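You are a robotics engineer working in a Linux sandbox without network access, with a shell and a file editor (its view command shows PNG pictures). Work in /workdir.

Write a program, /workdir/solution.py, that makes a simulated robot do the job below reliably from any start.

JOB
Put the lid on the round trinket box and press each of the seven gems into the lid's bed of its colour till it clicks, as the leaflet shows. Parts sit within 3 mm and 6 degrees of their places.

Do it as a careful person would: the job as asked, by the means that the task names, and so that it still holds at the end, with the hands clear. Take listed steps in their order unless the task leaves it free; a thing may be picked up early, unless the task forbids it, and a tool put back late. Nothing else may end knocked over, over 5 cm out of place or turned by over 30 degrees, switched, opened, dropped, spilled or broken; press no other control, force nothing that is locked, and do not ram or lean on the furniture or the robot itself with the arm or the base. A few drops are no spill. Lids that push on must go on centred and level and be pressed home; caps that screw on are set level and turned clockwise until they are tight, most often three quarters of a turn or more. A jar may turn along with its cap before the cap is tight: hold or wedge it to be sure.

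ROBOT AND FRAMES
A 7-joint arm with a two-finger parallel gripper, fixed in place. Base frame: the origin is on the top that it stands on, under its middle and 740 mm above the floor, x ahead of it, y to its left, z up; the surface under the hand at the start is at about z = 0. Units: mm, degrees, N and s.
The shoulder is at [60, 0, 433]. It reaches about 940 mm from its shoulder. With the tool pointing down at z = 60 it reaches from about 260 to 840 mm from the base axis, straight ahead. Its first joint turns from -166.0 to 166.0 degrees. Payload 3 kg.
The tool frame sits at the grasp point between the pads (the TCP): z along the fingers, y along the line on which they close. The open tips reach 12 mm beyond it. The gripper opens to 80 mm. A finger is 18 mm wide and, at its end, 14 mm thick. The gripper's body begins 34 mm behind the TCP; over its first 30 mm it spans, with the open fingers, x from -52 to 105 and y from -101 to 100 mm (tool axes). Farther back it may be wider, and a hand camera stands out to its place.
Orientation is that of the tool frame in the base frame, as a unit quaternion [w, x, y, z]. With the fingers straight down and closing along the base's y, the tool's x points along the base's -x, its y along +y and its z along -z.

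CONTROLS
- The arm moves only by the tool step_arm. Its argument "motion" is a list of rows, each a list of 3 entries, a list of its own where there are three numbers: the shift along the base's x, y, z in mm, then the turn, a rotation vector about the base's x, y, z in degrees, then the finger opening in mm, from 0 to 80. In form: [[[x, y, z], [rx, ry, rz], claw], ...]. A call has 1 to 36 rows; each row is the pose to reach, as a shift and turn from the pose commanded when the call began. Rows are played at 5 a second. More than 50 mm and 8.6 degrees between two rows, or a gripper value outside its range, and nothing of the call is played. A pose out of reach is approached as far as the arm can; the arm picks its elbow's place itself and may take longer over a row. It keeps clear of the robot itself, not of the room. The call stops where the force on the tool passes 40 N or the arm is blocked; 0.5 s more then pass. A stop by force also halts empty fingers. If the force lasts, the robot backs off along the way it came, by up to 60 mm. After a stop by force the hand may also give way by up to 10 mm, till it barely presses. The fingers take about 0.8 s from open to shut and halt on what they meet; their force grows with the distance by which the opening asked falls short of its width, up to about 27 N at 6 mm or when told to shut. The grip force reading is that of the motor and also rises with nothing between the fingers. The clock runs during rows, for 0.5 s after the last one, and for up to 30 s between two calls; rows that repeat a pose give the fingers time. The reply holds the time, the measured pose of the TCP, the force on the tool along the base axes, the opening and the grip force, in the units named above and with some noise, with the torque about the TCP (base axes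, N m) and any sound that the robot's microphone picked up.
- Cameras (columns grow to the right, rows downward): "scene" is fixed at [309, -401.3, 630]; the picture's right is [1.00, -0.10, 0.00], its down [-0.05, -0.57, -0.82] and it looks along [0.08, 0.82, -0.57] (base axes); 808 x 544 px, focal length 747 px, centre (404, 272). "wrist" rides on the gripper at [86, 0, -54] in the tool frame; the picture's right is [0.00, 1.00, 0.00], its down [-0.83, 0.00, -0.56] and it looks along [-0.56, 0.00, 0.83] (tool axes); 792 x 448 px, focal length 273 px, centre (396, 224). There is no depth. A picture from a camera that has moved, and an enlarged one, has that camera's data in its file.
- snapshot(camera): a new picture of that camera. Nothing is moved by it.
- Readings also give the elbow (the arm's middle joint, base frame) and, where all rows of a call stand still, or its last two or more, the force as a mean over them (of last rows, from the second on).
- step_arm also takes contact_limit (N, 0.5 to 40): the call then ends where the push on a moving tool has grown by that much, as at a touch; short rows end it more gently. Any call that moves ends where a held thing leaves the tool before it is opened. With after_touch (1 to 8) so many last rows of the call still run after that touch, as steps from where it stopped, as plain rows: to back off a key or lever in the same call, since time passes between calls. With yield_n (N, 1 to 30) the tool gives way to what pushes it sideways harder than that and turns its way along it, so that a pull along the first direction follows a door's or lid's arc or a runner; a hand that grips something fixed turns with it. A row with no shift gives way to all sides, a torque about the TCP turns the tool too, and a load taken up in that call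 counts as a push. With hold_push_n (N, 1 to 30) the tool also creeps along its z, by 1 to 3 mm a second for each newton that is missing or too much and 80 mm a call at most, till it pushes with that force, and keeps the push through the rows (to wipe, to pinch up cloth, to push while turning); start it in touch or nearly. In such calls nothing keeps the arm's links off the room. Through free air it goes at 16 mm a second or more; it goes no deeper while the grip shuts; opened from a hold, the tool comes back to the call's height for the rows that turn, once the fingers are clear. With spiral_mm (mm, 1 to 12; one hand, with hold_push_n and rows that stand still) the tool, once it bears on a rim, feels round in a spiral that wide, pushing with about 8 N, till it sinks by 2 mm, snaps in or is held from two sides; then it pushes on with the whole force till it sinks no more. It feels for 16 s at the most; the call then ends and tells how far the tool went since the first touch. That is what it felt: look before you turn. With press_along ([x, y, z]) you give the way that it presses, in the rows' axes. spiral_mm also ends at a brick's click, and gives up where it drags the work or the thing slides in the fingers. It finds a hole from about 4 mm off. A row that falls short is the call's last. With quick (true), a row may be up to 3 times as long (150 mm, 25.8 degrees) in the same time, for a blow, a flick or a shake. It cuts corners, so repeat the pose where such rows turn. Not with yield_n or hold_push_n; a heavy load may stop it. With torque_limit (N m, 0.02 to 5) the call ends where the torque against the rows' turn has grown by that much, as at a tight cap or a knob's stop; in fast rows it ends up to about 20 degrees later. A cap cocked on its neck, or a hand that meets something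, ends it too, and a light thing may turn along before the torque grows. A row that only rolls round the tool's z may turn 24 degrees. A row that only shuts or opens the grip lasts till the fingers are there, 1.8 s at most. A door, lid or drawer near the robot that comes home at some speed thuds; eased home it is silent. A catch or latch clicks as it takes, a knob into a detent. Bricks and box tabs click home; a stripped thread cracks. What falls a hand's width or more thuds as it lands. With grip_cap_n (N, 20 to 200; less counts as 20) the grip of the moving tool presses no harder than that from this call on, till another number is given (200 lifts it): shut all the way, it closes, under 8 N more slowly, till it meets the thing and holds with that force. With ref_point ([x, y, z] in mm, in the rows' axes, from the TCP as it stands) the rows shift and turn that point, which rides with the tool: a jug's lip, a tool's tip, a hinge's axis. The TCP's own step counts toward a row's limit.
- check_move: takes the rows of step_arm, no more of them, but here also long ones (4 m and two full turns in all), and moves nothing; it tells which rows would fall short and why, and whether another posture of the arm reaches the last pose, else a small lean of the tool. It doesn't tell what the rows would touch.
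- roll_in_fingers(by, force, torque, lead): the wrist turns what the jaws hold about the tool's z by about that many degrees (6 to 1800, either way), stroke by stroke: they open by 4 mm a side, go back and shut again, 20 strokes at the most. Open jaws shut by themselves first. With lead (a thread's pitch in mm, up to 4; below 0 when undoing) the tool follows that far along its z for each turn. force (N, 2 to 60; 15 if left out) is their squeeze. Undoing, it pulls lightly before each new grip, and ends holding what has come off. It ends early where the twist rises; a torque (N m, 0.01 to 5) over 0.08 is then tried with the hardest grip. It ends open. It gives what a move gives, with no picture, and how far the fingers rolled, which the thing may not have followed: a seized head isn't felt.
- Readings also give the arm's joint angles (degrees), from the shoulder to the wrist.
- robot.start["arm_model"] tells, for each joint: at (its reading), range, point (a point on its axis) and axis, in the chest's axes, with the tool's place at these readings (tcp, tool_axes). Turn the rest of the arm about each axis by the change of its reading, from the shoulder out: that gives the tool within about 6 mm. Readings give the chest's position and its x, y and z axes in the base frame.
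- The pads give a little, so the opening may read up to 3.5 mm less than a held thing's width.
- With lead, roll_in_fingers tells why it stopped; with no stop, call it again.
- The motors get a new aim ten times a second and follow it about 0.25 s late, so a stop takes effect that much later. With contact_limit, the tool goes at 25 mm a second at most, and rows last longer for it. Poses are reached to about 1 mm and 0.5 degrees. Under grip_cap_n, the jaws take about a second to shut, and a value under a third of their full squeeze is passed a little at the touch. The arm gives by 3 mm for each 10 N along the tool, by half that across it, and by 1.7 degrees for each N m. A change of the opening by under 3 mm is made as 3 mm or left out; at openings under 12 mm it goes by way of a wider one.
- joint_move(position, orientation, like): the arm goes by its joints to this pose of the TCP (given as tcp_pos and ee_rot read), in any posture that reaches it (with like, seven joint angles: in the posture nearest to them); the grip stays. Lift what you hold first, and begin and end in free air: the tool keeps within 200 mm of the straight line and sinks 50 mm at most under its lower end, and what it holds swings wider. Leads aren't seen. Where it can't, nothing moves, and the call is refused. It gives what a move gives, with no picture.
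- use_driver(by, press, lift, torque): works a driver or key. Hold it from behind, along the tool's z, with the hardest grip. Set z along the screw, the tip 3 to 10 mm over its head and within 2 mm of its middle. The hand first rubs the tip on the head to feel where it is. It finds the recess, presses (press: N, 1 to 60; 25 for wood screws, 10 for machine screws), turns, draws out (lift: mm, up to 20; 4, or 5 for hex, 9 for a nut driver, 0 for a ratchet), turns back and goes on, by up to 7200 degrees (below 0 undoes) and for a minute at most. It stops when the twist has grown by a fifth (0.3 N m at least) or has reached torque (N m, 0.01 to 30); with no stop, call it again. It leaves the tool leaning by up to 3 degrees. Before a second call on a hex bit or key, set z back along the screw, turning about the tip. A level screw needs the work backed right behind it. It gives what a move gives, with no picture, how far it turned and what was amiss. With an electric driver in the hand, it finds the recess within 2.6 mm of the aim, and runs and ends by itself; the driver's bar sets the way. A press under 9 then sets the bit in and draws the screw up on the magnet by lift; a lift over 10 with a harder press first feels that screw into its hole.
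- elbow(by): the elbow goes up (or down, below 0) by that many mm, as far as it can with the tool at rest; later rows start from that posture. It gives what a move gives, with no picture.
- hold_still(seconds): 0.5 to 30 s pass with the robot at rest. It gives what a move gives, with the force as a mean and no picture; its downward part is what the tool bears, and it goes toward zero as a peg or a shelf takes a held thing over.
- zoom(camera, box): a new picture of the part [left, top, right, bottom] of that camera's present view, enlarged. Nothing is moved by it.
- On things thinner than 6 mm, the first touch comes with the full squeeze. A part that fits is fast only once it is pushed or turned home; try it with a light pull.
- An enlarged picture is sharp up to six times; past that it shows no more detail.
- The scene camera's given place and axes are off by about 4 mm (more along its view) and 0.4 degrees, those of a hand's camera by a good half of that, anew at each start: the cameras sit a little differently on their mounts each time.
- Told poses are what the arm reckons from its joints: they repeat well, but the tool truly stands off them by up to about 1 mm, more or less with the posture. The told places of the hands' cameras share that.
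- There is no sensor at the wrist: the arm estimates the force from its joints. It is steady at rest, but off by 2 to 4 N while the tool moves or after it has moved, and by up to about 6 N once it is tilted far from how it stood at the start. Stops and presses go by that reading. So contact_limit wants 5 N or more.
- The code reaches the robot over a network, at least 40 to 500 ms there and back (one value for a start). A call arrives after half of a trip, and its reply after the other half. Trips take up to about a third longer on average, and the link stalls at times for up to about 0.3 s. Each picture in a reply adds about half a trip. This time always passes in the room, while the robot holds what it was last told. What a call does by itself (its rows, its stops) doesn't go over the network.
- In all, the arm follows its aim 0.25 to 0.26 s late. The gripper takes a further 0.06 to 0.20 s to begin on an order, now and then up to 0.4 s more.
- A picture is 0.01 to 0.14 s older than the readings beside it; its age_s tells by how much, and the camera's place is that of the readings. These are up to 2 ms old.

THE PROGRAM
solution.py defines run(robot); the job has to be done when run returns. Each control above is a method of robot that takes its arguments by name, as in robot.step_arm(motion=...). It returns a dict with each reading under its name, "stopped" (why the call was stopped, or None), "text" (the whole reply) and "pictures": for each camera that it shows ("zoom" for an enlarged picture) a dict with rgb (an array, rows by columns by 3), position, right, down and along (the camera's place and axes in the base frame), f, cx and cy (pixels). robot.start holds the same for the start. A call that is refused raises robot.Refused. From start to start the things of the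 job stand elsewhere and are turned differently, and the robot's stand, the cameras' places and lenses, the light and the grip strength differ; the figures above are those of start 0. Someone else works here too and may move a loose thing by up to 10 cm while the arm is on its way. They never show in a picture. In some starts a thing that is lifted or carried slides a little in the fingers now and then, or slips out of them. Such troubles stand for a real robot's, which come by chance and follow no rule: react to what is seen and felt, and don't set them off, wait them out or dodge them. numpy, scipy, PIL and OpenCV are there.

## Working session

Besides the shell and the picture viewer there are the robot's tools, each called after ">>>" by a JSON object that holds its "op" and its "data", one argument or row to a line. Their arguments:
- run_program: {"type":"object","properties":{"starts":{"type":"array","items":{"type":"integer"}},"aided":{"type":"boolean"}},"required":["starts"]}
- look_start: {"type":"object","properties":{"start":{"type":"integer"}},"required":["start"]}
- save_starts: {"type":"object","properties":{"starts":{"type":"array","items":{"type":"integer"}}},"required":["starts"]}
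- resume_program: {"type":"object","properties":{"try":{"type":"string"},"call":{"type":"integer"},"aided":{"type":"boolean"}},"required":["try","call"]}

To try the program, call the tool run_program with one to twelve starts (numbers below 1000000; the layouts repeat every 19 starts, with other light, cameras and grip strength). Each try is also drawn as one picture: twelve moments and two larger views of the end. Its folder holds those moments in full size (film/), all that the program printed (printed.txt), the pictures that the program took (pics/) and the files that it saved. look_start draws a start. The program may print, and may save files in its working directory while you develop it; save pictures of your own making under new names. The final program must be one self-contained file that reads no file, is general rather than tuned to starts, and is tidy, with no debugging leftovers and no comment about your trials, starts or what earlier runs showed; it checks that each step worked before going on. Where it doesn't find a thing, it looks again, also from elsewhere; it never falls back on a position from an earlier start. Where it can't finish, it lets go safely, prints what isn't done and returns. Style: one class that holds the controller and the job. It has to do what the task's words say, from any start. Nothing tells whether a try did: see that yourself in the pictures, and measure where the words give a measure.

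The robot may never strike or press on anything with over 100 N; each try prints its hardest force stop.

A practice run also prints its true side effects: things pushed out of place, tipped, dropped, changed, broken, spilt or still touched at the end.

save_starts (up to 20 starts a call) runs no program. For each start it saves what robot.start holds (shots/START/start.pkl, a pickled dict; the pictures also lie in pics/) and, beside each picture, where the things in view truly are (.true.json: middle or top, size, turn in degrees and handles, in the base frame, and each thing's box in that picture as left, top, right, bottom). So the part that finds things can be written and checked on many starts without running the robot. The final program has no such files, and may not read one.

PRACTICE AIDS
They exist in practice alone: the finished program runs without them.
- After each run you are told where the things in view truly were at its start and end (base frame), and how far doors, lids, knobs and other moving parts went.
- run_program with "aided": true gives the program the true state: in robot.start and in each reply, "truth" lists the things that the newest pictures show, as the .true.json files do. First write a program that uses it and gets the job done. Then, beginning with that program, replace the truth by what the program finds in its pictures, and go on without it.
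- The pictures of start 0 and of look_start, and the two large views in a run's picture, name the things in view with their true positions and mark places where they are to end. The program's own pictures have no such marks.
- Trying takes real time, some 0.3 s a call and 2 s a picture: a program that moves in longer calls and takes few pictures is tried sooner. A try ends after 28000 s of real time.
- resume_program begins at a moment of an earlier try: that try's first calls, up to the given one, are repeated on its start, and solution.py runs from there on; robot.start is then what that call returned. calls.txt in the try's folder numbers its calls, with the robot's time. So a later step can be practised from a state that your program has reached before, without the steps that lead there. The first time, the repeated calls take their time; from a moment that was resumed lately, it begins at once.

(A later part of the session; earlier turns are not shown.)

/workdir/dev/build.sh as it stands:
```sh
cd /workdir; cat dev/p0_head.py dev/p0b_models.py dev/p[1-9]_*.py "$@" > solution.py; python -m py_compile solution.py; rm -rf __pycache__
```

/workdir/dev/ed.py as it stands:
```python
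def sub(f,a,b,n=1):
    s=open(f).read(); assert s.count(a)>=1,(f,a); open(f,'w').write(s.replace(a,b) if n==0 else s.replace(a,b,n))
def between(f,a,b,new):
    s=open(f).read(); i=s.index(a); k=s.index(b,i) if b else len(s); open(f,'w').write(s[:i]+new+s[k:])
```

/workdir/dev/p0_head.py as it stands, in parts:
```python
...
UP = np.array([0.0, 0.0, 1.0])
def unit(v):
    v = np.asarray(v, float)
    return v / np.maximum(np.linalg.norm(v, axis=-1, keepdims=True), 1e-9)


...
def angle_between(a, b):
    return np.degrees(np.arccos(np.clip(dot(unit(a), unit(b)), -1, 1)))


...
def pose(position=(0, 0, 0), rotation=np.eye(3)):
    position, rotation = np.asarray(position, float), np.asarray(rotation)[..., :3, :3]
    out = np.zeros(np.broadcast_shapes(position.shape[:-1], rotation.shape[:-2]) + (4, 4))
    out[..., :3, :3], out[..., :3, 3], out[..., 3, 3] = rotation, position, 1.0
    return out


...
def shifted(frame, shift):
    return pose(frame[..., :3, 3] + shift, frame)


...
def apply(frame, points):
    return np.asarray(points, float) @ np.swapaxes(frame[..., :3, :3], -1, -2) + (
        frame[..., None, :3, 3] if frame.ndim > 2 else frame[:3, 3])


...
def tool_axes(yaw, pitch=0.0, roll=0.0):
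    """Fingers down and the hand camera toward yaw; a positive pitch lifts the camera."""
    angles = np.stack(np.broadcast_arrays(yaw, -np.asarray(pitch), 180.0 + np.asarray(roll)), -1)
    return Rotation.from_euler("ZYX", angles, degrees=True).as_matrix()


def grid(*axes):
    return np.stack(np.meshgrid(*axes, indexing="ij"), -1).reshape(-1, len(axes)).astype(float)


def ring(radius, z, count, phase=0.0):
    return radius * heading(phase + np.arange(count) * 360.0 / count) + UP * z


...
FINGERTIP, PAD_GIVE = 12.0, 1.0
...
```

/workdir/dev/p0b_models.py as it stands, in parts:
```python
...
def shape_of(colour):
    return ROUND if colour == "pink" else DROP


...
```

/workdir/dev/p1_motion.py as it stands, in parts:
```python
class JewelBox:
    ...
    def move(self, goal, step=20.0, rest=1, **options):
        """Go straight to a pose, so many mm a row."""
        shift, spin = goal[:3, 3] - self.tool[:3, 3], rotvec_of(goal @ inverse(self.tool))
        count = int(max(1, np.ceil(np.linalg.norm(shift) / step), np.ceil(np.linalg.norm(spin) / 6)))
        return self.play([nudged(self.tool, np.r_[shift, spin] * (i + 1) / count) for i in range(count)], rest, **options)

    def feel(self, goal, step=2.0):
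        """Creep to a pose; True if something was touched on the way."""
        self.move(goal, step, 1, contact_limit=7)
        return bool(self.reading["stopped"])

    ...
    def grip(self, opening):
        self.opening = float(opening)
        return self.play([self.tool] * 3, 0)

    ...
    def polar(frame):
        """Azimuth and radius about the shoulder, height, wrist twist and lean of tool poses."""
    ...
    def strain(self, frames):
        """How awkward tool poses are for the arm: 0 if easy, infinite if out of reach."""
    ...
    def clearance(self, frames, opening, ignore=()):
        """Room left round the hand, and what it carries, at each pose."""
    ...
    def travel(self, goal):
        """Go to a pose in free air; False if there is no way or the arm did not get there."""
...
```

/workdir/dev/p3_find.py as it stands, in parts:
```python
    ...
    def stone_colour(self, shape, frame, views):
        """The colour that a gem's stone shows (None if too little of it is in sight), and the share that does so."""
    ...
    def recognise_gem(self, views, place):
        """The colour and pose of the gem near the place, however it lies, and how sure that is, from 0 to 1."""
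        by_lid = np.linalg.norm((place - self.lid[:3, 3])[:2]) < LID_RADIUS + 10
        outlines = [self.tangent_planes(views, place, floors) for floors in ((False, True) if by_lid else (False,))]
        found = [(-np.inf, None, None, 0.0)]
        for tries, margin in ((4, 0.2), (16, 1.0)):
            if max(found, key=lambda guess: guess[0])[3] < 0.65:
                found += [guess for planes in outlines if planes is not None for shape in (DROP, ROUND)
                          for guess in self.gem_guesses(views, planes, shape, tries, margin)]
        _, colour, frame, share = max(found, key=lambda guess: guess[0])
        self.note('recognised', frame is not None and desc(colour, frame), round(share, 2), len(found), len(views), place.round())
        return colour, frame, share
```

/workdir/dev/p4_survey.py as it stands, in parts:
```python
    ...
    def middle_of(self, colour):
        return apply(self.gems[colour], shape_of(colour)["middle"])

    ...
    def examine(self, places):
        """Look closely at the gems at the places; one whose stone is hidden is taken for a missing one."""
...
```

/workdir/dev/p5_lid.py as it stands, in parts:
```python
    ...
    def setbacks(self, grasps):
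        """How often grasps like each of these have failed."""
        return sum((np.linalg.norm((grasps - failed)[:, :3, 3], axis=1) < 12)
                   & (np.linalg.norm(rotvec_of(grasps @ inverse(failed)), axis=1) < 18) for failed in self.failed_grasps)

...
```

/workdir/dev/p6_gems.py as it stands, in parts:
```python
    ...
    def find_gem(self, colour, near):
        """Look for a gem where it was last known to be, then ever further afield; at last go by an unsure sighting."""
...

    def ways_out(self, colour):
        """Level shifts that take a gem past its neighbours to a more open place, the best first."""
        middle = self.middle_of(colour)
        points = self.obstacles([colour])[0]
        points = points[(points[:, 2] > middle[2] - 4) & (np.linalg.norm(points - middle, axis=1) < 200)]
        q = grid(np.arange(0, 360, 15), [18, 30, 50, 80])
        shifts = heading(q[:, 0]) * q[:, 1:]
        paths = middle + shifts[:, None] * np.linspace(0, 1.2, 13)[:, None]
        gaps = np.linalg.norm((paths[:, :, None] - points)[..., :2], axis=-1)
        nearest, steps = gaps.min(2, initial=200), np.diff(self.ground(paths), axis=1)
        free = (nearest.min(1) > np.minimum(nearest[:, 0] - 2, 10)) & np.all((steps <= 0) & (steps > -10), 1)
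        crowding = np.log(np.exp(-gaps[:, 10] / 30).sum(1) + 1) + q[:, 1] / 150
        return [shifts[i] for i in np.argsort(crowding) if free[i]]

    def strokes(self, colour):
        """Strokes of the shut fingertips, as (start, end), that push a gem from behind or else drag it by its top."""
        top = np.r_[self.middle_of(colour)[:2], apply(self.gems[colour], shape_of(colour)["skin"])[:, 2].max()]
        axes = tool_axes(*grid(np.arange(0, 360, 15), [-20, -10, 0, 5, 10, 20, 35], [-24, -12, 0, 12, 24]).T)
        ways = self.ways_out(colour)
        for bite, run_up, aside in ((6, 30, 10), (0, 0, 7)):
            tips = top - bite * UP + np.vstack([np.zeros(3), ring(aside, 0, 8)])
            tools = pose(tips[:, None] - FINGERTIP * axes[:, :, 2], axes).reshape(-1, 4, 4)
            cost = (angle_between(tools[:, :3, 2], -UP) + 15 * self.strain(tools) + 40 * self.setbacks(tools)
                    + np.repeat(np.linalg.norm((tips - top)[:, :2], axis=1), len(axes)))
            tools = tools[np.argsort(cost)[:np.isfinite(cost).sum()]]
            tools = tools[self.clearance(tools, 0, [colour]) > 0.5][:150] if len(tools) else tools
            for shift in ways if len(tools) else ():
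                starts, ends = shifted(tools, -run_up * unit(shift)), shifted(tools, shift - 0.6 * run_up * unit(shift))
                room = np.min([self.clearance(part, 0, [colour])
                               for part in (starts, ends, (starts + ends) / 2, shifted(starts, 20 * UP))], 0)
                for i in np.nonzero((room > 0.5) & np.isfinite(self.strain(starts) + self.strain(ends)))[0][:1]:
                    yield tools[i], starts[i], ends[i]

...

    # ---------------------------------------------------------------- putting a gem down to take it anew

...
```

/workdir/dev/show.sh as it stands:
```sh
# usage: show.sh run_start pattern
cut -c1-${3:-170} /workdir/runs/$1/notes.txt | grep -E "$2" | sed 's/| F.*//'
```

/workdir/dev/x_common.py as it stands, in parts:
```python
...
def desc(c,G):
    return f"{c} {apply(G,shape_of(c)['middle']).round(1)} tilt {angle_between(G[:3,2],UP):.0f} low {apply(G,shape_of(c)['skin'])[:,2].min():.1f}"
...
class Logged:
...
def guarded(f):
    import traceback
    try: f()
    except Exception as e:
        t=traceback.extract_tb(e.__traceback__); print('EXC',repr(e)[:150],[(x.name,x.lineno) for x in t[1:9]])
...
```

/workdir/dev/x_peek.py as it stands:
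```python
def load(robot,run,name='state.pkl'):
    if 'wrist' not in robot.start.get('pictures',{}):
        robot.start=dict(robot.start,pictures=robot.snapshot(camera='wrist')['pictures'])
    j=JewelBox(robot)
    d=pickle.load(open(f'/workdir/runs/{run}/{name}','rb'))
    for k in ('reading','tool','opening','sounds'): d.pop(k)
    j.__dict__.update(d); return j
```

```bash
cd /workdir; sh dev/show.sh 024_start5 "." 220; grep -E "TRUTH purple" runs/024_start5/log.txt
```

```text
[884 #6] recognised purple [ 406.1 -288.5    7.8] tilt 0 low 0.2 0.79 7 3 [ 406. -288.    8.] 
[884 #6] == drag purple [ 406.1 -288.5    7.8] tilt 0 low 0.2 
[887 #7] stroke [ 401. -293.   28.] [-57.  57.   0.] [-4.  0. -0.] 
[904 #9] stroke down [-0.  -0.9 -0.7] 
[910 #11] sent to [ 350.04974747 -232.45025253    7.78126502] 
[923 #17] recognised False 0.0 1 3 [ 350. -232.    8.] 
[951 #30] recognised purple [ 385.8 -268.3    8.2] tilt 1 low 0.5 0.84 7 3 [ 384. -270.    9.] 
[951 #30] == push purple [ 385.8 -268.3    8.2] tilt 1 low 0.5 
[954 #31] stroke [ 413. -266.   22.] [-89.  24.   0.] [ -8.   0. -10.] 
[964 #33] stroke down [-0.4 -0.2  5.8] 
[970 #35] sent to [ 307.99711326 -247.94125719    8.16045634] 
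[984 #41] recognised False 0.0 1 3 [ 308. -248.    8.] 
[1013 #55] recognised purple [ 336.  -254.     7.2] tilt 90 low 0.7 0.9 6 3 [ 336. -254.    9.] 
[1013 #55] == drag purple [ 336.  -254.     7.2] tilt 90 low 0.7 
[1016 #56] stroke [ 336. -254.   30.] [-5. 17.  0.] [73.  0.  0.] 
[1030 #58] stroke down [-0.4 -0.2 -1.1] 
[1033 #60] sent to [ 331.2        -236.2           7.21410974] 
[1046 #67] recognised purple [ 335.6 -250.9    7.1] tilt 91 low 0.5 0.92 41 3 [ 331. -236.    7.] 
[1046 #67] == purple [ 335.6 -250.9    7.1] tilt 90 low 0.6 cost 206 room 1.8 width 24.8 sink 1.4 slant 5 roll 0 seats False 
[1053 #69] confirm_gem purple 0.86 [ 0.2 -0.2  0. ] 
[1059 #72] took [ 0.4 -0.  -1.2] 
[1060 #73] put_down [  41. -520.    0.] [50.  6.] 88 110 1.0 tilt 35 
[1071 #76] set 5.1 
[1087 #84] recognised purple [  42.9 -521.     7.9] tilt 0 low 0.3 0.89 7 3 [  39. -515.    8.] 
[1087 #84] == purple [  42.9 -521.     7.9] tilt 0 low 0.4 cost 0 room 6.4 width 16.5 sink 0.0 slant 0 roll 0 seats True 
[1094 #86] confirm_gem purple 0.82 [-0.6 -0.   0. ] 
[1100 #89] took [-0.6 -0.2  0.4] 
[1108 #93] confirm_lid 0.87 [ 0.1 -0.1 -0. ] [-0.   0.  -0.2] 
[1108 #94] in hand 0.95 0.95 [-0.3 -0.  -0.1] [-0.6 -1.2 -0. ] 
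[1114 #96] touch [-0.2 -0.5  1.9] 
[1116 #97] push [-0.  -0.2 -1.5] 
[1130 #105] locate_lid None 0.74 [ 240.8 -404.8   60.4] [ 240.6 -404.9   60.4] 0.1 
[1140 #111] is_home yellow yellow 0.64 [-0.   0.   0.2] [-0.3 -0.1  0.1] 
[1140 #111] is_home orange orange 0.66 [-0.   0.3  0.6] [-0.4 -0.   0.1] 
[1140 #111] is_home red red 0.69 [0.3 0.2 0.6] [ 0.  -0.5  0.1] 
[1140 #111] is_home purple purple 0.74 [ 0.3 -0.1  0.5] [ 0.1 -0.9 -0.3] 
[1140 #111] ['yellow', 'orange', 'red', 'purple'] 
   TRUTH purple teardrop gem [405.0, -289.0, 8.0] 84.0 0
   TRUTH purple teardrop gem [405.0, -289.0, 8.0] 83.0 0
   TRUTH purple teardrop gem [385.0, -269.0, 8.0] 83.0 0
   TRUTH purple teardrop gem [336.0, -256.0, 6.0] 81.0 90
   TRUTH purple teardrop gem [336.0, -253.0, 6.0] 81.0 90
   TRUTH purple teardrop gem [336.0, -253.0, 8.0] 81.0 90
   TRUTH purple teardrop gem [336.0, -253.0, 32.0] 81.0 90
   TRUTH purple teardrop gem [132.0, -472.0, 99.0] 136.0 52
   TRUTH purple teardrop gem [35.0, -509.0, 22.0] 133.0 40
   TRUTH purple teardrop gem [35.0, -510.0, 14.0] 133.0 38
   TRUTH purple teardrop gem [42.0, -523.0, 8.0] 125.0 0
   TRUTH purple teardrop gem [41.0, -523.0, 8.0] 124.0 0
   TRUTH purple teardrop gem [41.0, -523.0, 32.0] 124.0 0
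   TRUTH purple teardrop gem [232.0, -406.0, 108.0] -118.0 1
   TRUTH purple teardrop gem [265.0, -368.0, 96.0] -90.0 0
   TRUTH purple teardrop gem [264.0, -368.0, 71.0] -90.0 1
   TRUTH purple teardrop gem [264.0, -369.0, 66.0] -90.0 1
   TRUTH purple teardrop gem [264.0, -369.0, 64.0] -90.0 1
   TRUTH purple teardrop gem [264.0, -368.0, 64.0] -90.0 0
```

```bash
cd /workdir; python - <<'E'
import sys; sys.path.insert(0,'dev')
from ed import *
between('dev/p6_gems.py','    def strokes(self, colour):','    # ---------------------------------------------------------------- putting a gem down','''    def strokes(self, colour, bite, run_up):
        """Strokes of the shut fingertips that pass so deep under the gem's top: (pose at the gem, start, end)."""
        top = np.r_[self.middle_of(colour)[:2], apply(self.gems[colour], shape_of(colour)["skin"])[:, 2].max()]
        axes = tool_axes(*grid(np.arange(0, 360, 15), [-20, -10, 0, 5, 10, 20, 35], [-24, -12, 0, 12, 24]).T)
        tips = top - bite * UP + np.vstack([np.zeros(3), ring(7 + bite / 2, 0, 8)])
        tools = pose(tips[:, None] - FINGERTIP * axes[:, :, 2], axes).reshape(-1, 4, 4)
        cost = (angle_between(tools[:, :3, 2], -UP) + 15 * self.strain(tools) + 40 * self.setbacks(tools)
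                + np.repeat(np.linalg.norm((tips - top)[:, :2], axis=1), len(axes)))
        cost[self.clearance(tools, 0, [colour]) < 0.5] = np.inf
        tools = tools[np.argsort(cost)[:min(150, np.isfinite(cost).sum())]]
        for shift in self.ways_out(colour) if len(tools) else ():
            starts, ends = shifted(tools, -run_up * unit(shift)), shifted(tools, shift - 0.6 * run_up * unit(shift))
            room = np.min([self.clearance(starts, 0, [] if run_up else [colour])]
                          + [self.clearance(part, 0, [colour]) for part in (ends, (starts + ends) / 2, shifted(starts, 20 * UP))], 0)
            for i in np.nonzero((room > 0.5) & np.isfinite(self.strain(starts) + self.strain(ends)))[0][:1]:
                yield tools[i], starts[i], ends[i]

    def slide_gem(self, colour):
        """Push a hemmed-in gem from behind, or else drag it by its top; gives where it was sent, or None."""
        self.grip(0)
        for bite, run_up, options in ((6, 32, {"contact_limit": 14}), (0, 0, {"hold_push_n": 6})):
            for tool, start, end in itertools.islice(self.strokes(colour, bite, run_up), 3):
                self.failed_grasps.append(tool)
                self.note('stroke', bite, start[:3, 3].round(), (end - start)[:3, 3].round(), self.polar(start)[3:].round())
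                if self.travel(shifted(start, UP * 20)):
                    self.feel(start if run_up else shifted(start, -UP * 4), 2.0)
                    self.note('stroke down', (self.tool - start)[:3, 3].round(1))
                    self.move(shifted(self.tool, (end - start)[:3, 3]), 4.0, **options)
                    place = self.middle_of(colour) + (self.tool - tool + 0.6 * (tool - start))[:3, 3] * [1, 1, 0]
                    self.move(shifted(self.tool, UP * 25), 8.0)
                    return place
        return None

''')
E
cat > dev/x_t.py <<'E'
def run(robot):
    j=load(robot,'023_start5','drop_366.pkl'); j.robot=Logged(robot,9000); j.doubted=None; j.load=None
    def go():
        j.examine([np.array([406,-288.4,8])])
        S=JewelBox.strokes
        for mode in ('drag','push','drag','drag'):
            j.strokes=lambda c,b,r: (S(j,c,b,r) if (b==0)==(mode=='drag') else ())
            j.note('==',mode,desc('purple',j.gems['purple']))
            near=j.slide_gem('purple'); j.note('sent to',near)
            j.gems.pop('purple'); j.examine([near])
            j.find_gem('purple',near)
        j.note('==',desc('purple',j.gems['purple']))
    guarded(go)
E
sh dev/build.sh dev/x_common.py dev/x_peek.py dev/x_t.py
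```

```text
(no output)
```

>>> {"op": "resume_program", "data": {
  "try": "023_start5",
  "call": 424,
  "aided": true
}}

```text
start 5: the program ran to its end; ended at 1076 s after 81 calls; force stops 1, the hardest at 40 N; side effects: none; picture: runs/025_start5/film.png
truly, at the start (base frame, mm): round trinket box middle [240.0, -405.0, 25.0], turned -90.0 degrees; trinket box lid middle [250.0, -151.0, 26.0], turned -101.0 degrees; red teardrop gem middle [300.0, -558.0, 14.0], turned -81.0 degrees; orange teardrop gem middle [322.0, -646.0, 14.0], turned 63.0 degrees; yellow teardrop gem middle [244.0, -685.0, 9.0], turned 19.0 degrees; green teardrop gem middle [206.0, -644.0, 14.0], turned 111.0 degrees; blue teardrop gem middle [164.0, -655.0, 14.0], turned -163.0 degrees; purple teardrop gem middle [339.0, -596.0, 14.0], turned -16.0 degrees; round pink gem middle [185.0, -574.0, 14.0], turned -147.0 degrees
truly, at the end (base frame, mm): round trinket box middle [240.0, -405.0, 25.0], turned -90.0 degrees; trinket box lid middle [241.0, -406.0, 63.0], turned -90.0 degrees; red teardrop gem middle [283.0, -406.0, 64.0], turned -90.0 degrees; orange teardrop gem middle [264.0, -443.0, 64.0], turned -90.0 degrees; yellow teardrop gem middle [218.0, -443.0, 64.0], turned -91.0 degrees; green teardrop gem middle [206.0, -644.0, 14.0], turned 111.0 degrees; blue teardrop gem middle [164.0, -655.0, 14.0], turned -163.0 degrees; purple teardrop gem middle [362.0, -140.0, 8.0], turned 100.0 degrees; round pink gem middle [185.0, -574.0, 14.0], turned -147.0 degrees; lid board middle [250.0, -151.0, 3.0], turned -101.0 degrees; jewelled box leaflet middle [507.0, -415.0, 133.0], turned -92.0 degrees
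```

```bash
cd /workdir; sh dev/show.sh 025_start5 "." 220; grep -E "TRUTH purple" runs/025_start5/log.txt
```

```text
[884 #6] recognised purple [ 406.1 -288.4    7.5] tilt 2 low -0.4 0.83 7 3 [ 406. -288.    8.] 
[884 #6] == drag purple [ 406.1 -288.4    7.5] tilt 2 low -0.4 
[887 #7] stroke 0 [ 401. -293.   28.] [-57.  57.   0.] [-4.  0. -0.] 
[899 #9] stroke down [-0.7 -0.6 -0.3] 
[906 #11] sent to [ 349.04974747 -232.75025253    7.48120507] 
[919 #17] recognised False 0.0 1 3 [ 349. -233.    7.] 
[948 #30] recognised purple [ 374.8 -256.6    8.1] tilt 0 low 0.5 0.84 7 3 [ 373. -259.    9.] 
[948 #30] == push purple [ 374.8 -256.6    8.1] tilt 0 low 0.5 
[951 #31] stroke 6 [ 383. -288.   22.] [-24.  90.   0.] [-18.   0.  -0.] 
[962 #33] stroke down [-0.4  0.  -0.4] 
[971 #36] sent to [ 353.83067433 -179.55422414    8.07862313] 
[984 #42] recognised False 0.0 1 3 [ 354. -180.    8.] 
[1012 #57] recognised purple [ 343.6 -228.6    8.2] tilt 1 low 0.6 0.8 7 3 [ 344. -232.    9.] 
[1012 #57] == drag purple [ 343.6 -228.6    8.2] tilt 1 low 0.6 
[1015 #58] stroke 0 [ 344. -229.   28.] [ 0. 50.  0.] [-51.   0.  -0.] 
[1028 #61] stroke down [ 0.6 -0.4 -1. ] 
[1033 #63] sent to [ 343.8        -178.8           8.20326743] 
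[1045 #69] recognised purple [ 345.6 -189.     8.2] tilt 0 low 0.7 0.83 7 3 [ 344. -179.    8.] 
[1045 #69] == drag purple [ 345.6 -189.     8.2] tilt 0 low 0.7 
[1049 #70] stroke 0 [ 346. -189.   28.] [21. 77.  0.] [48.  0.  0.] 
[1057 #72] stroke down [ 0.4  0.  -1. ] 
[1061 #73] STOP [ 362. -127.   27.] ['stopped in row 18: the force on the tool passed its limit at 40 N (the readings are from after the stop); the commanded pose is now the measured one'] 
[1063 #74] sent to [ 362.2        -126.8           8.21873408] 
[1076 #80] recognised purple [ 362.6 -139.1    8.2] tilt 0 low 0.6 0.88 7 3 [ 362. -127.    8.] 
[1076 #80] == purple [ 362.6 -139.1    8.2] tilt 0 low 0.6 
   TRUTH purple teardrop gem [405.0, -289.0, 8.0] 84.0 0
   TRUTH purple teardrop gem [374.0, -258.0, 8.0] 84.0 0
   TRUTH purple teardrop gem [343.0, -230.0, 8.0] 99.0 0
   TRUTH purple teardrop gem [345.0, -191.0, 8.0] 99.0 0
   TRUTH purple teardrop gem [345.0, -190.0, 8.0] 99.0 0
   TRUTH purple teardrop gem [344.0, -190.0, 8.0] 99.0 0
   TRUTH purple teardrop gem [362.0, -140.0, 8.0] 100.0 0
```

```bash
cd /workdir; python - <<'E'
import sys; sys.path.insert(0,'dev')
from ed import *
f='dev/p6_gems.py'
sub(f,"def ways_out(self, colour):","def ways_out(self, colour, lengths):")
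sub(f,"q = grid(np.arange(0, 360, 15), [18, 30, 50, 80])","q = grid(np.arange(0, 360, 15), lengths)")
sub(f,"for shift in self.ways_out(colour) if len(tools) else ():","for shift in self.ways_out(colour, [18, 30, 50, 80] if run_up else [18, 28]) if len(tools) else ():")
sub('dev/p3_find.py',"len(found), len(views), place.round())","len(found), len(views), place.round(), 'purity', frame is not None and round(self.stone_colour(shape_of(colour), frame, views)[1], 2))")
E
sh dev/build.sh dev/x_common.py
```

```text
(no output)
```

>>> {"op": "run_program", "data": {
  "starts": [0,1,4,6,7,9,10,11,13,14,15,16],
  "aided": true
}}

```text
start 0: the program ran to its end; ended at 1261 s after 603 calls; force stops 0; side effects: none; picture: runs/026_start0/film.png
truly, at the start (base frame, mm): round trinket box middle [364.0, 350.0, 25.0], turned 45.0 degrees; trinket box lid middle [208.0, 197.0, 26.0], turned 50.0 degrees; red teardrop gem middle [375.0, 476.0, 9.0], turned 2.0 degrees; orange teardrop gem middle [554.0, 481.0, 14.0], turned 164.0 degrees; yellow teardrop gem middle [527.0, 528.0, 14.0], turned 165.0 degrees; green teardrop gem middle [440.0, 456.0, 14.0], turned 138.0 degrees; blue teardrop gem middle [543.0, 419.0, 14.0], turned -180.0 degrees; purple teardrop gem middle [386.0, 528.0, 8.0], turned 45.0 degrees; round pink gem middle [468.0, 612.0, 9.0], turned 42.0 degrees; gem board middle [491.0, 492.0, 3.0], turned 45.0 degrees
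truly, at the end (base frame, mm): round trinket box middle [364.0, 351.0, 25.0], turned 45.0 degrees; trinket box lid middle [364.0, 351.0, 63.0], turned 45.0 degrees; red teardrop gem middle [334.0, 381.0, 64.0], turned 45.0 degrees; orange teardrop gem middle [374.0, 394.0, 64.0], turned 45.0 degrees; yellow teardrop gem middle [406.0, 362.0, 64.0], turned 46.0 degrees; green teardrop gem middle [394.0, 322.0, 64.0], turned 45.0 degrees; blue teardrop gem middle [354.0, 309.0, 64.0], turned 45.0 degrees; purple teardrop gem middle [321.0, 341.0, 64.0], turned 45.0 degrees; round pink gem middle [364.0, 351.0, 86.0], turned 124.0 degrees; gem board middle [493.0, 493.0, 3.0], turned 44.0 degrees; lid board middle [208.0, 197.0, 3.0], turned 50.0 degrees; jewelled box leaflet middle [145.0, 514.0, 133.0], turned 41.0 degrees
The lid is on and all seven gems are in their beds.

start 1: the program ran to its end; ended at 686 s after 361 calls; force stops 0; side effects: none; picture: runs/026_start1/film.png
truly, at the start (base frame, mm): round trinket box middle [190.0, -455.0, 25.0], turned -90.0 degrees; trinket box lid middle [208.0, -245.0, 26.0], turned -72.0 degrees; red teardrop gem middle [136.0, -716.0, 14.0], turned -109.0 degrees; orange teardrop gem middle [201.0, -594.0, 14.0], turned -30.0 degrees; yellow teardrop gem middle [239.0, -687.0, 14.0], turned 158.0 degrees; green teardrop gem middle [200.0, -642.0, 14.0], turned -42.0 degrees; blue teardrop gem middle [310.0, -589.0, 8.0], turned -50.0 degrees; purple teardrop gem middle [136.0, -605.0, 14.0], turned 10.0 degrees; round pink gem middle [255.0, -741.0, 9.0], turned 170.0 degrees; jewelled box leaflet middle [436.0, -442.0, 133.0], turned -91.0 degrees; lid board middle [208.0, -245.0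, 3.0], turned -72.0 degrees; gem board middle [200.0, -645.0, 3.0], turned -90.0 degrees
truly, at the end (base frame, mm): round trinket box middle [190.0, -456.0, 25.0], turned -90.0 degrees; trinket box lid middle [190.0, -456.0, 63.0], turned -83.0 degrees; red teardrop gem middle [231.0, -450.0, 64.0], turned -83.0 degrees; orange teardrop gem middle [217.0, -490.0, 64.0], turned -84.0 degrees; yellow teardrop gem middle [172.0, -495.0, 64.0], turned -85.0 degrees; green teardrop gem middle [148.0, -461.0, 64.0], turned -83.0 degrees; blue teardrop gem middle [162.0, -422.0, 64.0], turned -82.0 degrees; purple teardrop gem middle [207.0, -416.0, 64.0], turned -84.0 degrees; round pink gem middle [190.0, -456.0, 86.0], turned 112.0 degrees; jewelled box leaflet middle [436.0, -442.0, 133.0], turned -91.0 degrees; gem board middle [200.0, -645.0, 3.0], turned -90.0 degrees; lid board middle [208.0, -245.0, 3.0], turned -72.0 degrees
The lid is on and all seven gems are in their beds.

start 4: the program ran to its end; ended at 610 s after 303 calls; force stops 1, the hardest at 40 N; side effects: none; picture: runs/026_start4/film.png
truly, at the start (base frame, mm): round trinket box middle [178.0, -487.0, 25.0], turned -96.0 degrees; trinket box lid middle [144.0, -290.0, 26.0], turned -77.0 degrees; red teardrop gem middle [248.0, -632.0, 8.0], turned -157.0 degrees; orange teardrop gem middle [99.0, -782.0, 11.0], turned -111.0 degrees; yellow teardrop gem middle [105.0, -719.0, 14.0], turned 88.0 degrees; green teardrop gem middle [206.0, -645.0, 14.0], turned 90.0 degrees; blue teardrop gem middle [165.0, -760.0, 14.0], turned -116.0 degrees; purple teardrop gem middle [148.0, -601.0, 8.0], turned -155.0 degrees; round pink gem middle [94.0, -649.0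, 14.0], turned 110.0 degrees; gem board middle [150.0, -695.0, 3.0], turned -90.0 degrees; lid board middle [144.0, -290.0, 3.0], turned -77.0 degrees; jewelled box leaflet middle [432.0, -524.0, 133.0], turned -79.0 degrees
truly, at the end (base frame, mm): round trinket box middle [179.0, -487.0, 25.0], turned -96.0 degrees; trinket box lid middle [178.0, -488.0, 63.0], turned -90.0 degrees; red teardrop gem middle [221.0, -488.0, 64.0], turned -90.0 degrees; orange teardrop gem middle [202.0, -525.0, 64.0], turned -90.0 degrees; yellow teardrop gem middle [156.0, -525.0, 64.0], turned -91.0 degrees; green teardrop gem middle [136.0, -488.0, 64.0], turned -90.0 degrees; blue teardrop gem middle [155.0, -451.0, 64.0], turned -89.0 degrees; purple teardrop gem middle [201.0, -451.0, 64.0], turned -90.0 degrees; round pink gem middle [178.0, -488.0, 86.0], turned 109.0 degrees; jewelled box leaflet middle [432.0, -524.0, 133.0], turned -79.0 degrees; gem board middle [150.0, -697.0, 3.0], turned -90.0 degrees; lid board middle [144.0, -290.0, 3.0], turned -77.0 degrees
The lid is on and all seven gems are in their beds.

start 6: the program ran to its end; ended at 509 s after 277 calls; force stops 0; side effects: none; picture: runs/026_start6/film.png
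truly, at the start (base frame, mm): round trinket box middle [505.0, 90.0, 25.0], turned 0.0 degrees; trinket box lid middle [303.0, 105.0, 26.0], turned -9.0 degrees; red teardrop gem middle [741.0, 9.0, 14.0], turned 51.0 degrees; orange teardrop gem middle [644.0, 100.0, 14.0], turned 60.0 degrees; yellow teardrop gem middle [767.0, 96.0, 14.0], turned -75.0 degrees; green teardrop gem middle [656.0, 196.0, 12.0], turned 158.0 degrees; blue teardrop gem middle [760.0, 143.0, 14.0], turned -50.0 degrees; purple teardrop gem middle [753.0, 211.0, 6.0], turned -11.0 degrees; round pink gem middle [606.0, 166.0, 10.0], turned -112.0 degrees; lid board middle [303.0, 105.0, 3.0], turned -9.0 degrees; gem board middle [695.0, 100.0, 3.0], turned 0.0 degrees; jewelled box leaflet middle [461.0, 347.0, 133.0], turned -2.0 degrees
truly, at the end (base frame, mm): round trinket box middle [506.0, 90.0, 25.0], turned 0.0 degrees; trinket box lid middle [505.0, 91.0, 63.0], turned -1.0 degrees; red teardrop gem middle [506.0, 133.0, 64.0], turned -1.0 degrees; orange teardrop gem middle [543.0, 113.0, 64.0], turned -1.0 degrees; yellow teardrop gem middle [542.0, 67.0, 64.0], turned -3.0 degrees; green teardrop gem middle [505.0, 48.0, 64.0], turned -1.0 degrees; blue teardrop gem middle [468.0, 68.0, 64.0], turned 0.0 degrees; purple teardrop gem middle [469.0, 114.0, 64.0], turned 1.0 degrees; round pink gem middle [505.0, 91.0, 86.0], turned 93.0 degrees; jewelled box leaflet middle [461.0, 347.0, 133.0], turned -2.0 degrees; gem board middle [695.0, 100.0, 3.0], turned 0.0 degrees; lid board middle [303.0, 105.0, 3.0], turned -9.0 degrees
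The lid is on and all seven gems are in their beds.

start 7: the program ran to its end; ended at 607 s after 324 calls; force stops 0; side effects: none; picture: runs/026_start7/film.png
truly, at the start (base frame, mm): round trinket box middle [90.0, -505.0, 25.0], turned -90.0 degrees; trinket box lid middle [87.0, -295.0, 26.0], turned -93.0 degrees; red teardrop gem middle [196.0, -683.0, 12.0], turned -103.0 degrees; orange teardrop gem middle [61.0, -656.0, 14.0], turned -133.0 degrees; yellow teardrop gem middle [112.0, -774.0, 14.0], turned -6.0 degrees; green teardrop gem middle [42.0, -733.0, 14.0], turned 131.0 degrees; blue teardrop gem middle [155.0, -644.0, 14.0], turned -79.0 degrees; purple teardrop gem middle [185.0, -765.0, 14.0], turned -44.0 degrees; round pink gem middle [1.0, -744.0, 8.0], turned 63.0 degrees; lid board middle [87.0, -295.0, 3.0], turned -93.0 degrees
truly, at the end (base frame, mm): round trinket box middle [90.0, -506.0, 25.0], turned -90.0 degrees; trinket box lid middle [90.0, -505.0, 63.0], turned -90.0 degrees; red teardrop gem middle [133.0, -505.0, 64.0], turned -90.0 degrees; orange teardrop gem middle [113.0, -542.0, 64.0], turned -90.0 degrees; yellow teardrop gem middle [68.0, -542.0, 64.0], turned -88.0 degrees; green teardrop gem middle [48.0, -505.0, 64.0], turned -90.0 degrees; blue teardrop gem middle [67.0, -468.0, 64.0], turned -90.0 degrees; purple teardrop gem middle [113.0, -468.0, 64.0], turned -90.0 degrees; round pink gem middle [90.0, -505.0, 86.0], turned 63.0 degrees; gem board middle [100.0, -695.0, 3.0], turned -90.0 degrees; lid board middle [87.0, -295.0, 3.0], turned -93.0 degrees; jewelled box leaflet middle [348.0, -509.0, 133.0], turned -94.0 degrees
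The lid is on and all seven gems are in their beds.

start 9: the program ran to its end; ended at 572 s after 257 calls; force stops 1, the hardest at 40 N; side effects: none; picture: runs/026_start9/film.png
truly, at the start (base frame, mm): round trinket box middle [90.0, -405.0, 25.0], turned -90.0 degrees; trinket box lid middle [97.0, -215.0, 26.0], turned -92.0 degrees; red teardrop gem middle [-1.0, -600.0, 11.0], turned -92.0 degrees; orange teardrop gem middle [164.0, -670.0, 14.0], turned 139.0 degrees; yellow teardrop gem middle [150.0, -589.0, 14.0], turned -45.0 degrees; green teardrop gem middle [142.0, -531.0, 14.0], turned 8.0 degrees; blue teardrop gem middle [3.0, -563.0, 11.0], turned 19.0 degrees; purple teardrop gem middle [23.0, -699.0, 6.0], turned -133.0 degrees; round pink gem middle [78.0, -603.0, 14.0], turned 37.0 degrees; gem board middle [100.0, -595.0, 3.0], turned -90.0 degrees; lid board middle [97.0, -215.0, 3.0], turned -92.0 degrees; jewelled box leaflet middle [359.0, -396.0, 133.0], turned -89.0 degrees
truly, at the end (base frame, mm): round trinket box middle [90.0, -406.0, 25.0], turned -90.0 degrees; trinket box lid middle [89.0, -406.0, 63.0], turned -89.0 degrees; red teardrop gem middle [131.0, -405.0, 64.0], turned -91.0 degrees; orange teardrop gem middle [113.0, -442.0, 64.0], turned -89.0 degrees; yellow teardrop gem middle [67.0, -443.0, 64.0], turned -89.0 degrees; green teardrop gem middle [47.0, -407.0, 64.0], turned -90.0 degrees; blue teardrop gem middle [65.0, -369.0, 64.0], turned -91.0 degrees; purple teardrop gem middle [111.0, -368.0, 64.0], turned -89.0 degrees; round pink gem middle [89.0, -406.0, 86.0], turned 38.0 degrees; jewelled box leaflet middle [359.0, -396.0, 133.0], turned -89.0 degrees; gem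 board middle [100.0, -595.0, 3.0], turned -90.0 degrees; lid board middle [97.0, -215.0, 3.0], turned -92.0 degrees
The lid is on and all seven gems are in their beds.

start 10: the program ran to its end; ended at 454 s after 244 calls; force stops 0; side effects: none; picture: runs/026_start10/film.png
truly, at the start (base frame, mm): round trinket box middle [219.0, -381.0, 25.0], turned -92.0 degrees; trinket box lid middle [208.0, -200.0, 26.0], turned -89.0 degrees; red teardrop gem middle [148.0, -673.0, 14.0], turned -25.0 degrees; orange teardrop gem middle [91.0, -625.0, 9.0], turned -97.0 degrees; yellow teardrop gem middle [151.0, -552.0, 14.0], turned 120.0 degrees; green teardrop gem middle [282.0, -519.0, 14.0], turned 70.0 degrees; blue teardrop gem middle [150.0, -596.0, 14.0], turned 15.0 degrees; purple teardrop gem middle [228.0, -638.0, 14.0], turned -71.0 degrees; round pink gem middle [101.0, -554.0, 10.0], turned 89.0 degrees; jewelled box leaflet middle [442.0, -370.0, 133.0], turned -93.0 degrees; lid board middle [208.0, -200.0, 3.0], turned -89.0 degrees; gem board middle [200.0, -595.0, 3.0], turned -90.0 degrees
truly, at the end (base frame, mm): round trinket box middle [219.0, -382.0, 25.0], turned -92.0 degrees; trinket box lid middle [220.0, -382.0, 63.0], turned -91.0 degrees; red teardrop gem middle [263.0, -382.0, 64.0], turned -91.0 degrees; orange teardrop gem middle [243.0, -419.0, 64.0], turned -90.0 degrees; yellow teardrop gem middle [197.0, -418.0, 64.0], turned -93.0 degrees; green teardrop gem middle [178.0, -381.0, 64.0], turned -92.0 degrees; blue teardrop gem middle [198.0, -344.0, 64.0], turned -90.0 degrees; purple teardrop gem middle [244.0, -345.0, 64.0], turned -91.0 degrees; round pink gem middle [220.0, -382.0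, 86.0], turned 89.0 degrees; jewelled box leaflet middle [442.0, -370.0, 133.0], turned -93.0 degrees; gem board middle [200.0, -595.0, 3.0], turned -90.0 degrees; lid board middle [208.0, -200.0, 3.0], turned -89.0 degrees
The lid is on and all seven gems are in their beds.

start 11: the program ran to its end; ended at 558 s after 290 calls; force stops 0; side effects: none; picture: runs/026_start11/film.png
truly, at the start (base frame, mm): round trinket box middle [293.0, 421.0, 25.0], turned 45.0 degrees; trinket box lid middle [142.0, 284.0, 26.0], turned 34.0 degrees; red teardrop gem middle [482.0, 623.0, 12.0], turned -52.0 degrees; orange teardrop gem middle [413.0, 695.0, 8.0], turned 25.0 degrees; yellow teardrop gem middle [408.0, 510.0, 14.0], turned -142.0 degrees; green teardrop gem middle [415.0, 572.0, 14.0], turned 39.0 degrees; blue teardrop gem middle [291.0, 568.0, 8.0], turned 60.0 degrees; purple teardrop gem middle [545.0, 539.0, 8.0], turned 23.0 degrees; round pink gem middle [438.0, 492.0, 14.0], turned -15.0 degrees; gem board middle [421.0, 562.0, 3.0], turned 45.0 degrees; lid board middle [142.0, 284.0, 3.0], turned 34.0 degrees; jewelled box leaflet middle [89.0, 601.0, 133.0], turned 51.0 degrees
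truly, at the end (base frame, mm): round trinket box middle [294.0, 422.0, 25.0], turned 45.0 degrees; trinket box lid middle [294.0, 421.0, 63.0], turned 39.0 degrees; red teardrop gem middle [268.0, 454.0, 64.0], turned 40.0 degrees; orange teardrop gem middle [309.0, 462.0, 64.0], turned 40.0 degrees; yellow teardrop gem middle [338.0, 427.0, 64.0], turned 39.0 degrees; green teardrop gem middle [321.0, 388.0, 64.0], turned 39.0 degrees; blue teardrop gem middle [280.0, 380.0, 64.0], turned 39.0 degrees; purple teardrop gem middle [251.0, 415.0, 64.0], turned 40.0 degrees; round pink gem middle [294.0, 421.0, 86.0], turned -14.0 degrees; jewelled box leaflet middle [89.0, 601.0, 133.0], turned 51.0 degrees; gem board middle [421.0, 562.0, 3.0], turned 45.0 degrees; lid board middle [142.0, 284.0, 3.0], turned 34.0 degrees
The lid is on and all seven gems are in their beds.

start 13: the program ran to its end; ended at 715 s after 334 calls; force stops 1, the hardest at 40 N; side effects: none; picture: runs/026_start13/film.png
truly, at the start (base frame, mm): round trinket box middle [190.0, -355.0, 25.0], turned -90.0 degrees; trinket box lid middle [205.0, -156.0, 26.0], turned -96.0 degrees; red teardrop gem middle [141.0, -585.0, 14.0], turned 58.0 degrees; orange teardrop gem middle [96.0, -506.0, 8.0], turned -118.0 degrees; yellow teardrop gem middle [262.0, -585.0, 14.0], turned 24.0 degrees; green teardrop gem middle [143.0, -635.0, 11.0], turned 162.0 degrees; blue teardrop gem middle [169.0, -512.0, 14.0], turned 126.0 degrees; purple teardrop gem middle [284.0, -481.0, 14.0], turned -147.0 degrees; round pink gem middle [237.0, -502.0, 14.0], turned -84.0 degrees; gem board middle [200.0, -545.0, 3.0], turned -90.0 degrees; lid board middle [205.0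, -156.0, 3.0], turned -96.0 degrees
truly, at the end (base frame, mm): round trinket box middle [190.0, -355.0, 25.0], turned -90.0 degrees; trinket box lid middle [191.0, -356.0, 63.0], turned -90.0 degrees; red teardrop gem middle [233.0, -356.0, 64.0], turned -90.0 degrees; orange teardrop gem middle [214.0, -393.0, 64.0], turned -90.0 degrees; yellow teardrop gem middle [168.0, -393.0, 64.0], turned -91.0 degrees; green teardrop gem middle [149.0, -355.0, 64.0], turned -91.0 degrees; blue teardrop gem middle [168.0, -318.0, 64.0], turned -88.0 degrees; purple teardrop gem middle [214.0, -318.0, 64.0], turned -90.0 degrees; round pink gem middle [191.0, -356.0, 86.0], turned -82.0 degrees; jewelled box leaflet middle [466.0, -384.0, 133.0], turned -97.0 degrees; gem board middle [200.0, -545.0, 3.0], turned -90.0 degrees; lid board middle [205.0, -156.0, 3.0], turned -96.0 degrees
The lid is on and all seven gems are in their beds.

start 14: the program ran to its end; ended at 524 s after 243 calls; force stops 1, the hardest at 40 N; side effects: none; picture: runs/026_start14/film.png
truly, at the start (base frame, mm): round trinket box middle [130.0, -442.0, 25.0], turned -79.0 degrees; trinket box lid middle [102.0, -235.0, 26.0], turned -103.0 degrees; red teardrop gem middle [29.0, -698.0, 14.0], turned -44.0 degrees; orange teardrop gem middle [111.0, -718.0, 14.0], turned -173.0 degrees; yellow teardrop gem middle [48.0, -599.0, 14.0], turned 165.0 degrees; green teardrop gem middle [24.0, -640.0, 14.0], turned 47.0 degrees; blue teardrop gem middle [168.0, -556.0, 11.0], turned -168.0 degrees; purple teardrop gem middle [190.0, -723.0, 14.0], turned -94.0 degrees; round pink gem middle [68.0, -716.0, 14.0], turned 179.0 degrees; jewelled box leaflet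 middle [355.0, -406.0, 133.0], turned -95.0 degrees; lid board middle [102.0, -235.0, 3.0], turned -103.0 degrees; gem board middle [100.0, -645.0, 3.0], turned -90.0 degrees
truly, at the end (base frame, mm): round trinket box middle [130.0, -442.0, 25.0], turned -79.0 degrees; trinket box lid middle [129.0, -441.0, 63.0], turned -89.0 degrees; red teardrop gem middle [171.0, -441.0, 64.0], turned -89.0 degrees; orange teardrop gem middle [152.0, -478.0, 64.0], turned -88.0 degrees; yellow teardrop gem middle [107.0, -479.0, 64.0], turned -90.0 degrees; green teardrop gem middle [87.0, -442.0, 64.0], turned -88.0 degrees; blue teardrop gem middle [105.0, -405.0, 64.0], turned -88.0 degrees; purple teardrop gem middle [151.0, -404.0, 64.0], turned -90.0 degrees; round pink gem middle [129.0, -441.0, 86.0], turned 174.0 degrees; jewelled box leaflet middle [355.0, -406.0, 133.0], turned -95.0 degrees; gem board middle [100.0, -645.0, 3.0], turned -90.0 degrees; lid board middle [102.0, -235.0, 3.0], turned -103.0 degrees
The lid is on and all seven gems are in their beds.

start 15: the program ran to its end; ended at 479 s after 248 calls; force stops 0; side effects: none; picture: runs/026_start15/film.png
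truly, at the start (base frame, mm): round trinket box middle [90.0, -505.0, 25.0], turned -90.0 degrees; trinket box lid middle [103.0, -285.0, 26.0], turned -109.0 degrees; red teardrop gem middle [41.0, -665.0, 14.0], turned -32.0 degrees; orange teardrop gem middle [57.0, -743.0, 14.0], turned 106.0 degrees; yellow teardrop gem middle [105.0, -713.0, 14.0], turned -102.0 degrees; green teardrop gem middle [197.0, -673.0, 12.0], turned -92.0 degrees; blue teardrop gem middle [187.0, -781.0, 11.0], turned 18.0 degrees; purple teardrop gem middle [186.0, -730.0, 14.0], turned 55.0 degrees; round pink gem middle [86.0, -670.0, 14.0], turned 5.0 degrees; gem board middle [100.0, -695.0, 3.0], turned -90.0 degrees; jewelled box leaflet middle [340.0, -523.0, 133.0], turned -87.0 degrees; lid board middle [103.0, -285.0, 3.0], turned -109.0 degrees
truly, at the end (base frame, mm): round trinket box middle [90.0, -506.0, 25.0], turned -90.0 degrees; trinket box lid middle [91.0, -505.0, 63.0], turned -90.0 degrees; red teardrop gem middle [133.0, -505.0, 64.0], turned -91.0 degrees; orange teardrop gem middle [113.0, -542.0, 64.0], turned -90.0 degrees; yellow teardrop gem middle [67.0, -542.0, 64.0], turned -89.0 degrees; green teardrop gem middle [48.0, -505.0, 64.0], turned -90.0 degrees; blue teardrop gem middle [68.0, -468.0, 64.0], turned -89.0 degrees; purple teardrop gem middle [114.0, -468.0, 64.0], turned -91.0 degrees; round pink gem middle [91.0, -505.0, 86.0], turned 5.0 degrees; jewelled box leaflet middle [340.0, -523.0, 133.0], turned -87.0 degrees; gem board middle [102.0, -696.0, 3.0], turned -90.0 degrees; lid board middle [103.0, -285.0, 3.0], turned -109.0 degrees
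The lid is on and all seven gems are in their beds.

start 16: the program ran to its end; ended at 554 s after 249 calls; force stops 0; side effects: none; picture: runs/026_start16/film.png
truly, at the start (base frame, mm): round trinket box middle [190.0, -405.0, 25.0], turned -90.0 degrees; trinket box lid middle [200.0, -174.0, 26.0], turned -101.0 degrees; red teardrop gem middle [63.0, -686.0, 8.0], turned 143.0 degrees; orange teardrop gem middle [226.0, -595.0, 14.0], turned 156.0 degrees; yellow teardrop gem middle [169.0, -605.0, 14.0], turned -7.0 degrees; green teardrop gem middle [296.0, -542.0, 12.0], turned 53.0 degrees; blue teardrop gem middle [146.0, -641.0, 14.0], turned 92.0 degrees; purple teardrop gem middle [252.0, -674.0, 14.0], turned -58.0 degrees; round pink gem middle [299.0, -610.0, 10.0], turned -17.0 degrees; lid board middle [200.0, -174.0, 3.0], turned -101.0 degrees; gem board middle [200.0, -595.0, 3.0], turned -90.0 degrees
truly, at the end (base frame, mm): round trinket box middle [191.0, -404.0, 25.0], turned -92.0 degrees; trinket box lid middle [190.0, -403.0, 63.0], turned -91.0 degrees; red teardrop gem middle [232.0, -404.0, 64.0], turned -92.0 degrees; orange teardrop gem middle [212.0, -441.0, 64.0], turned -91.0 degrees; yellow teardrop gem middle [166.0, -440.0, 64.0], turned -91.0 degrees; green teardrop gem middle [148.0, -402.0, 64.0], turned -92.0 degrees; blue teardrop gem middle [168.0, -365.0, 64.0], turned -92.0 degrees; purple teardrop gem middle [214.0, -366.0, 64.0], turned -89.0 degrees; round pink gem middle [190.0, -403.0, 86.0], turned -56.0 degrees; jewelled box leaflet middle [467.0, -441.0, 133.0], turned -90.0 degrees; gem board middle [200.0, -595.0, 3.0], turned -90.0 degrees; lid board middle [200.0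, -174.0, 3.0], turned -101.0 degrees
The lid is on and all seven gems are in their beds.
```

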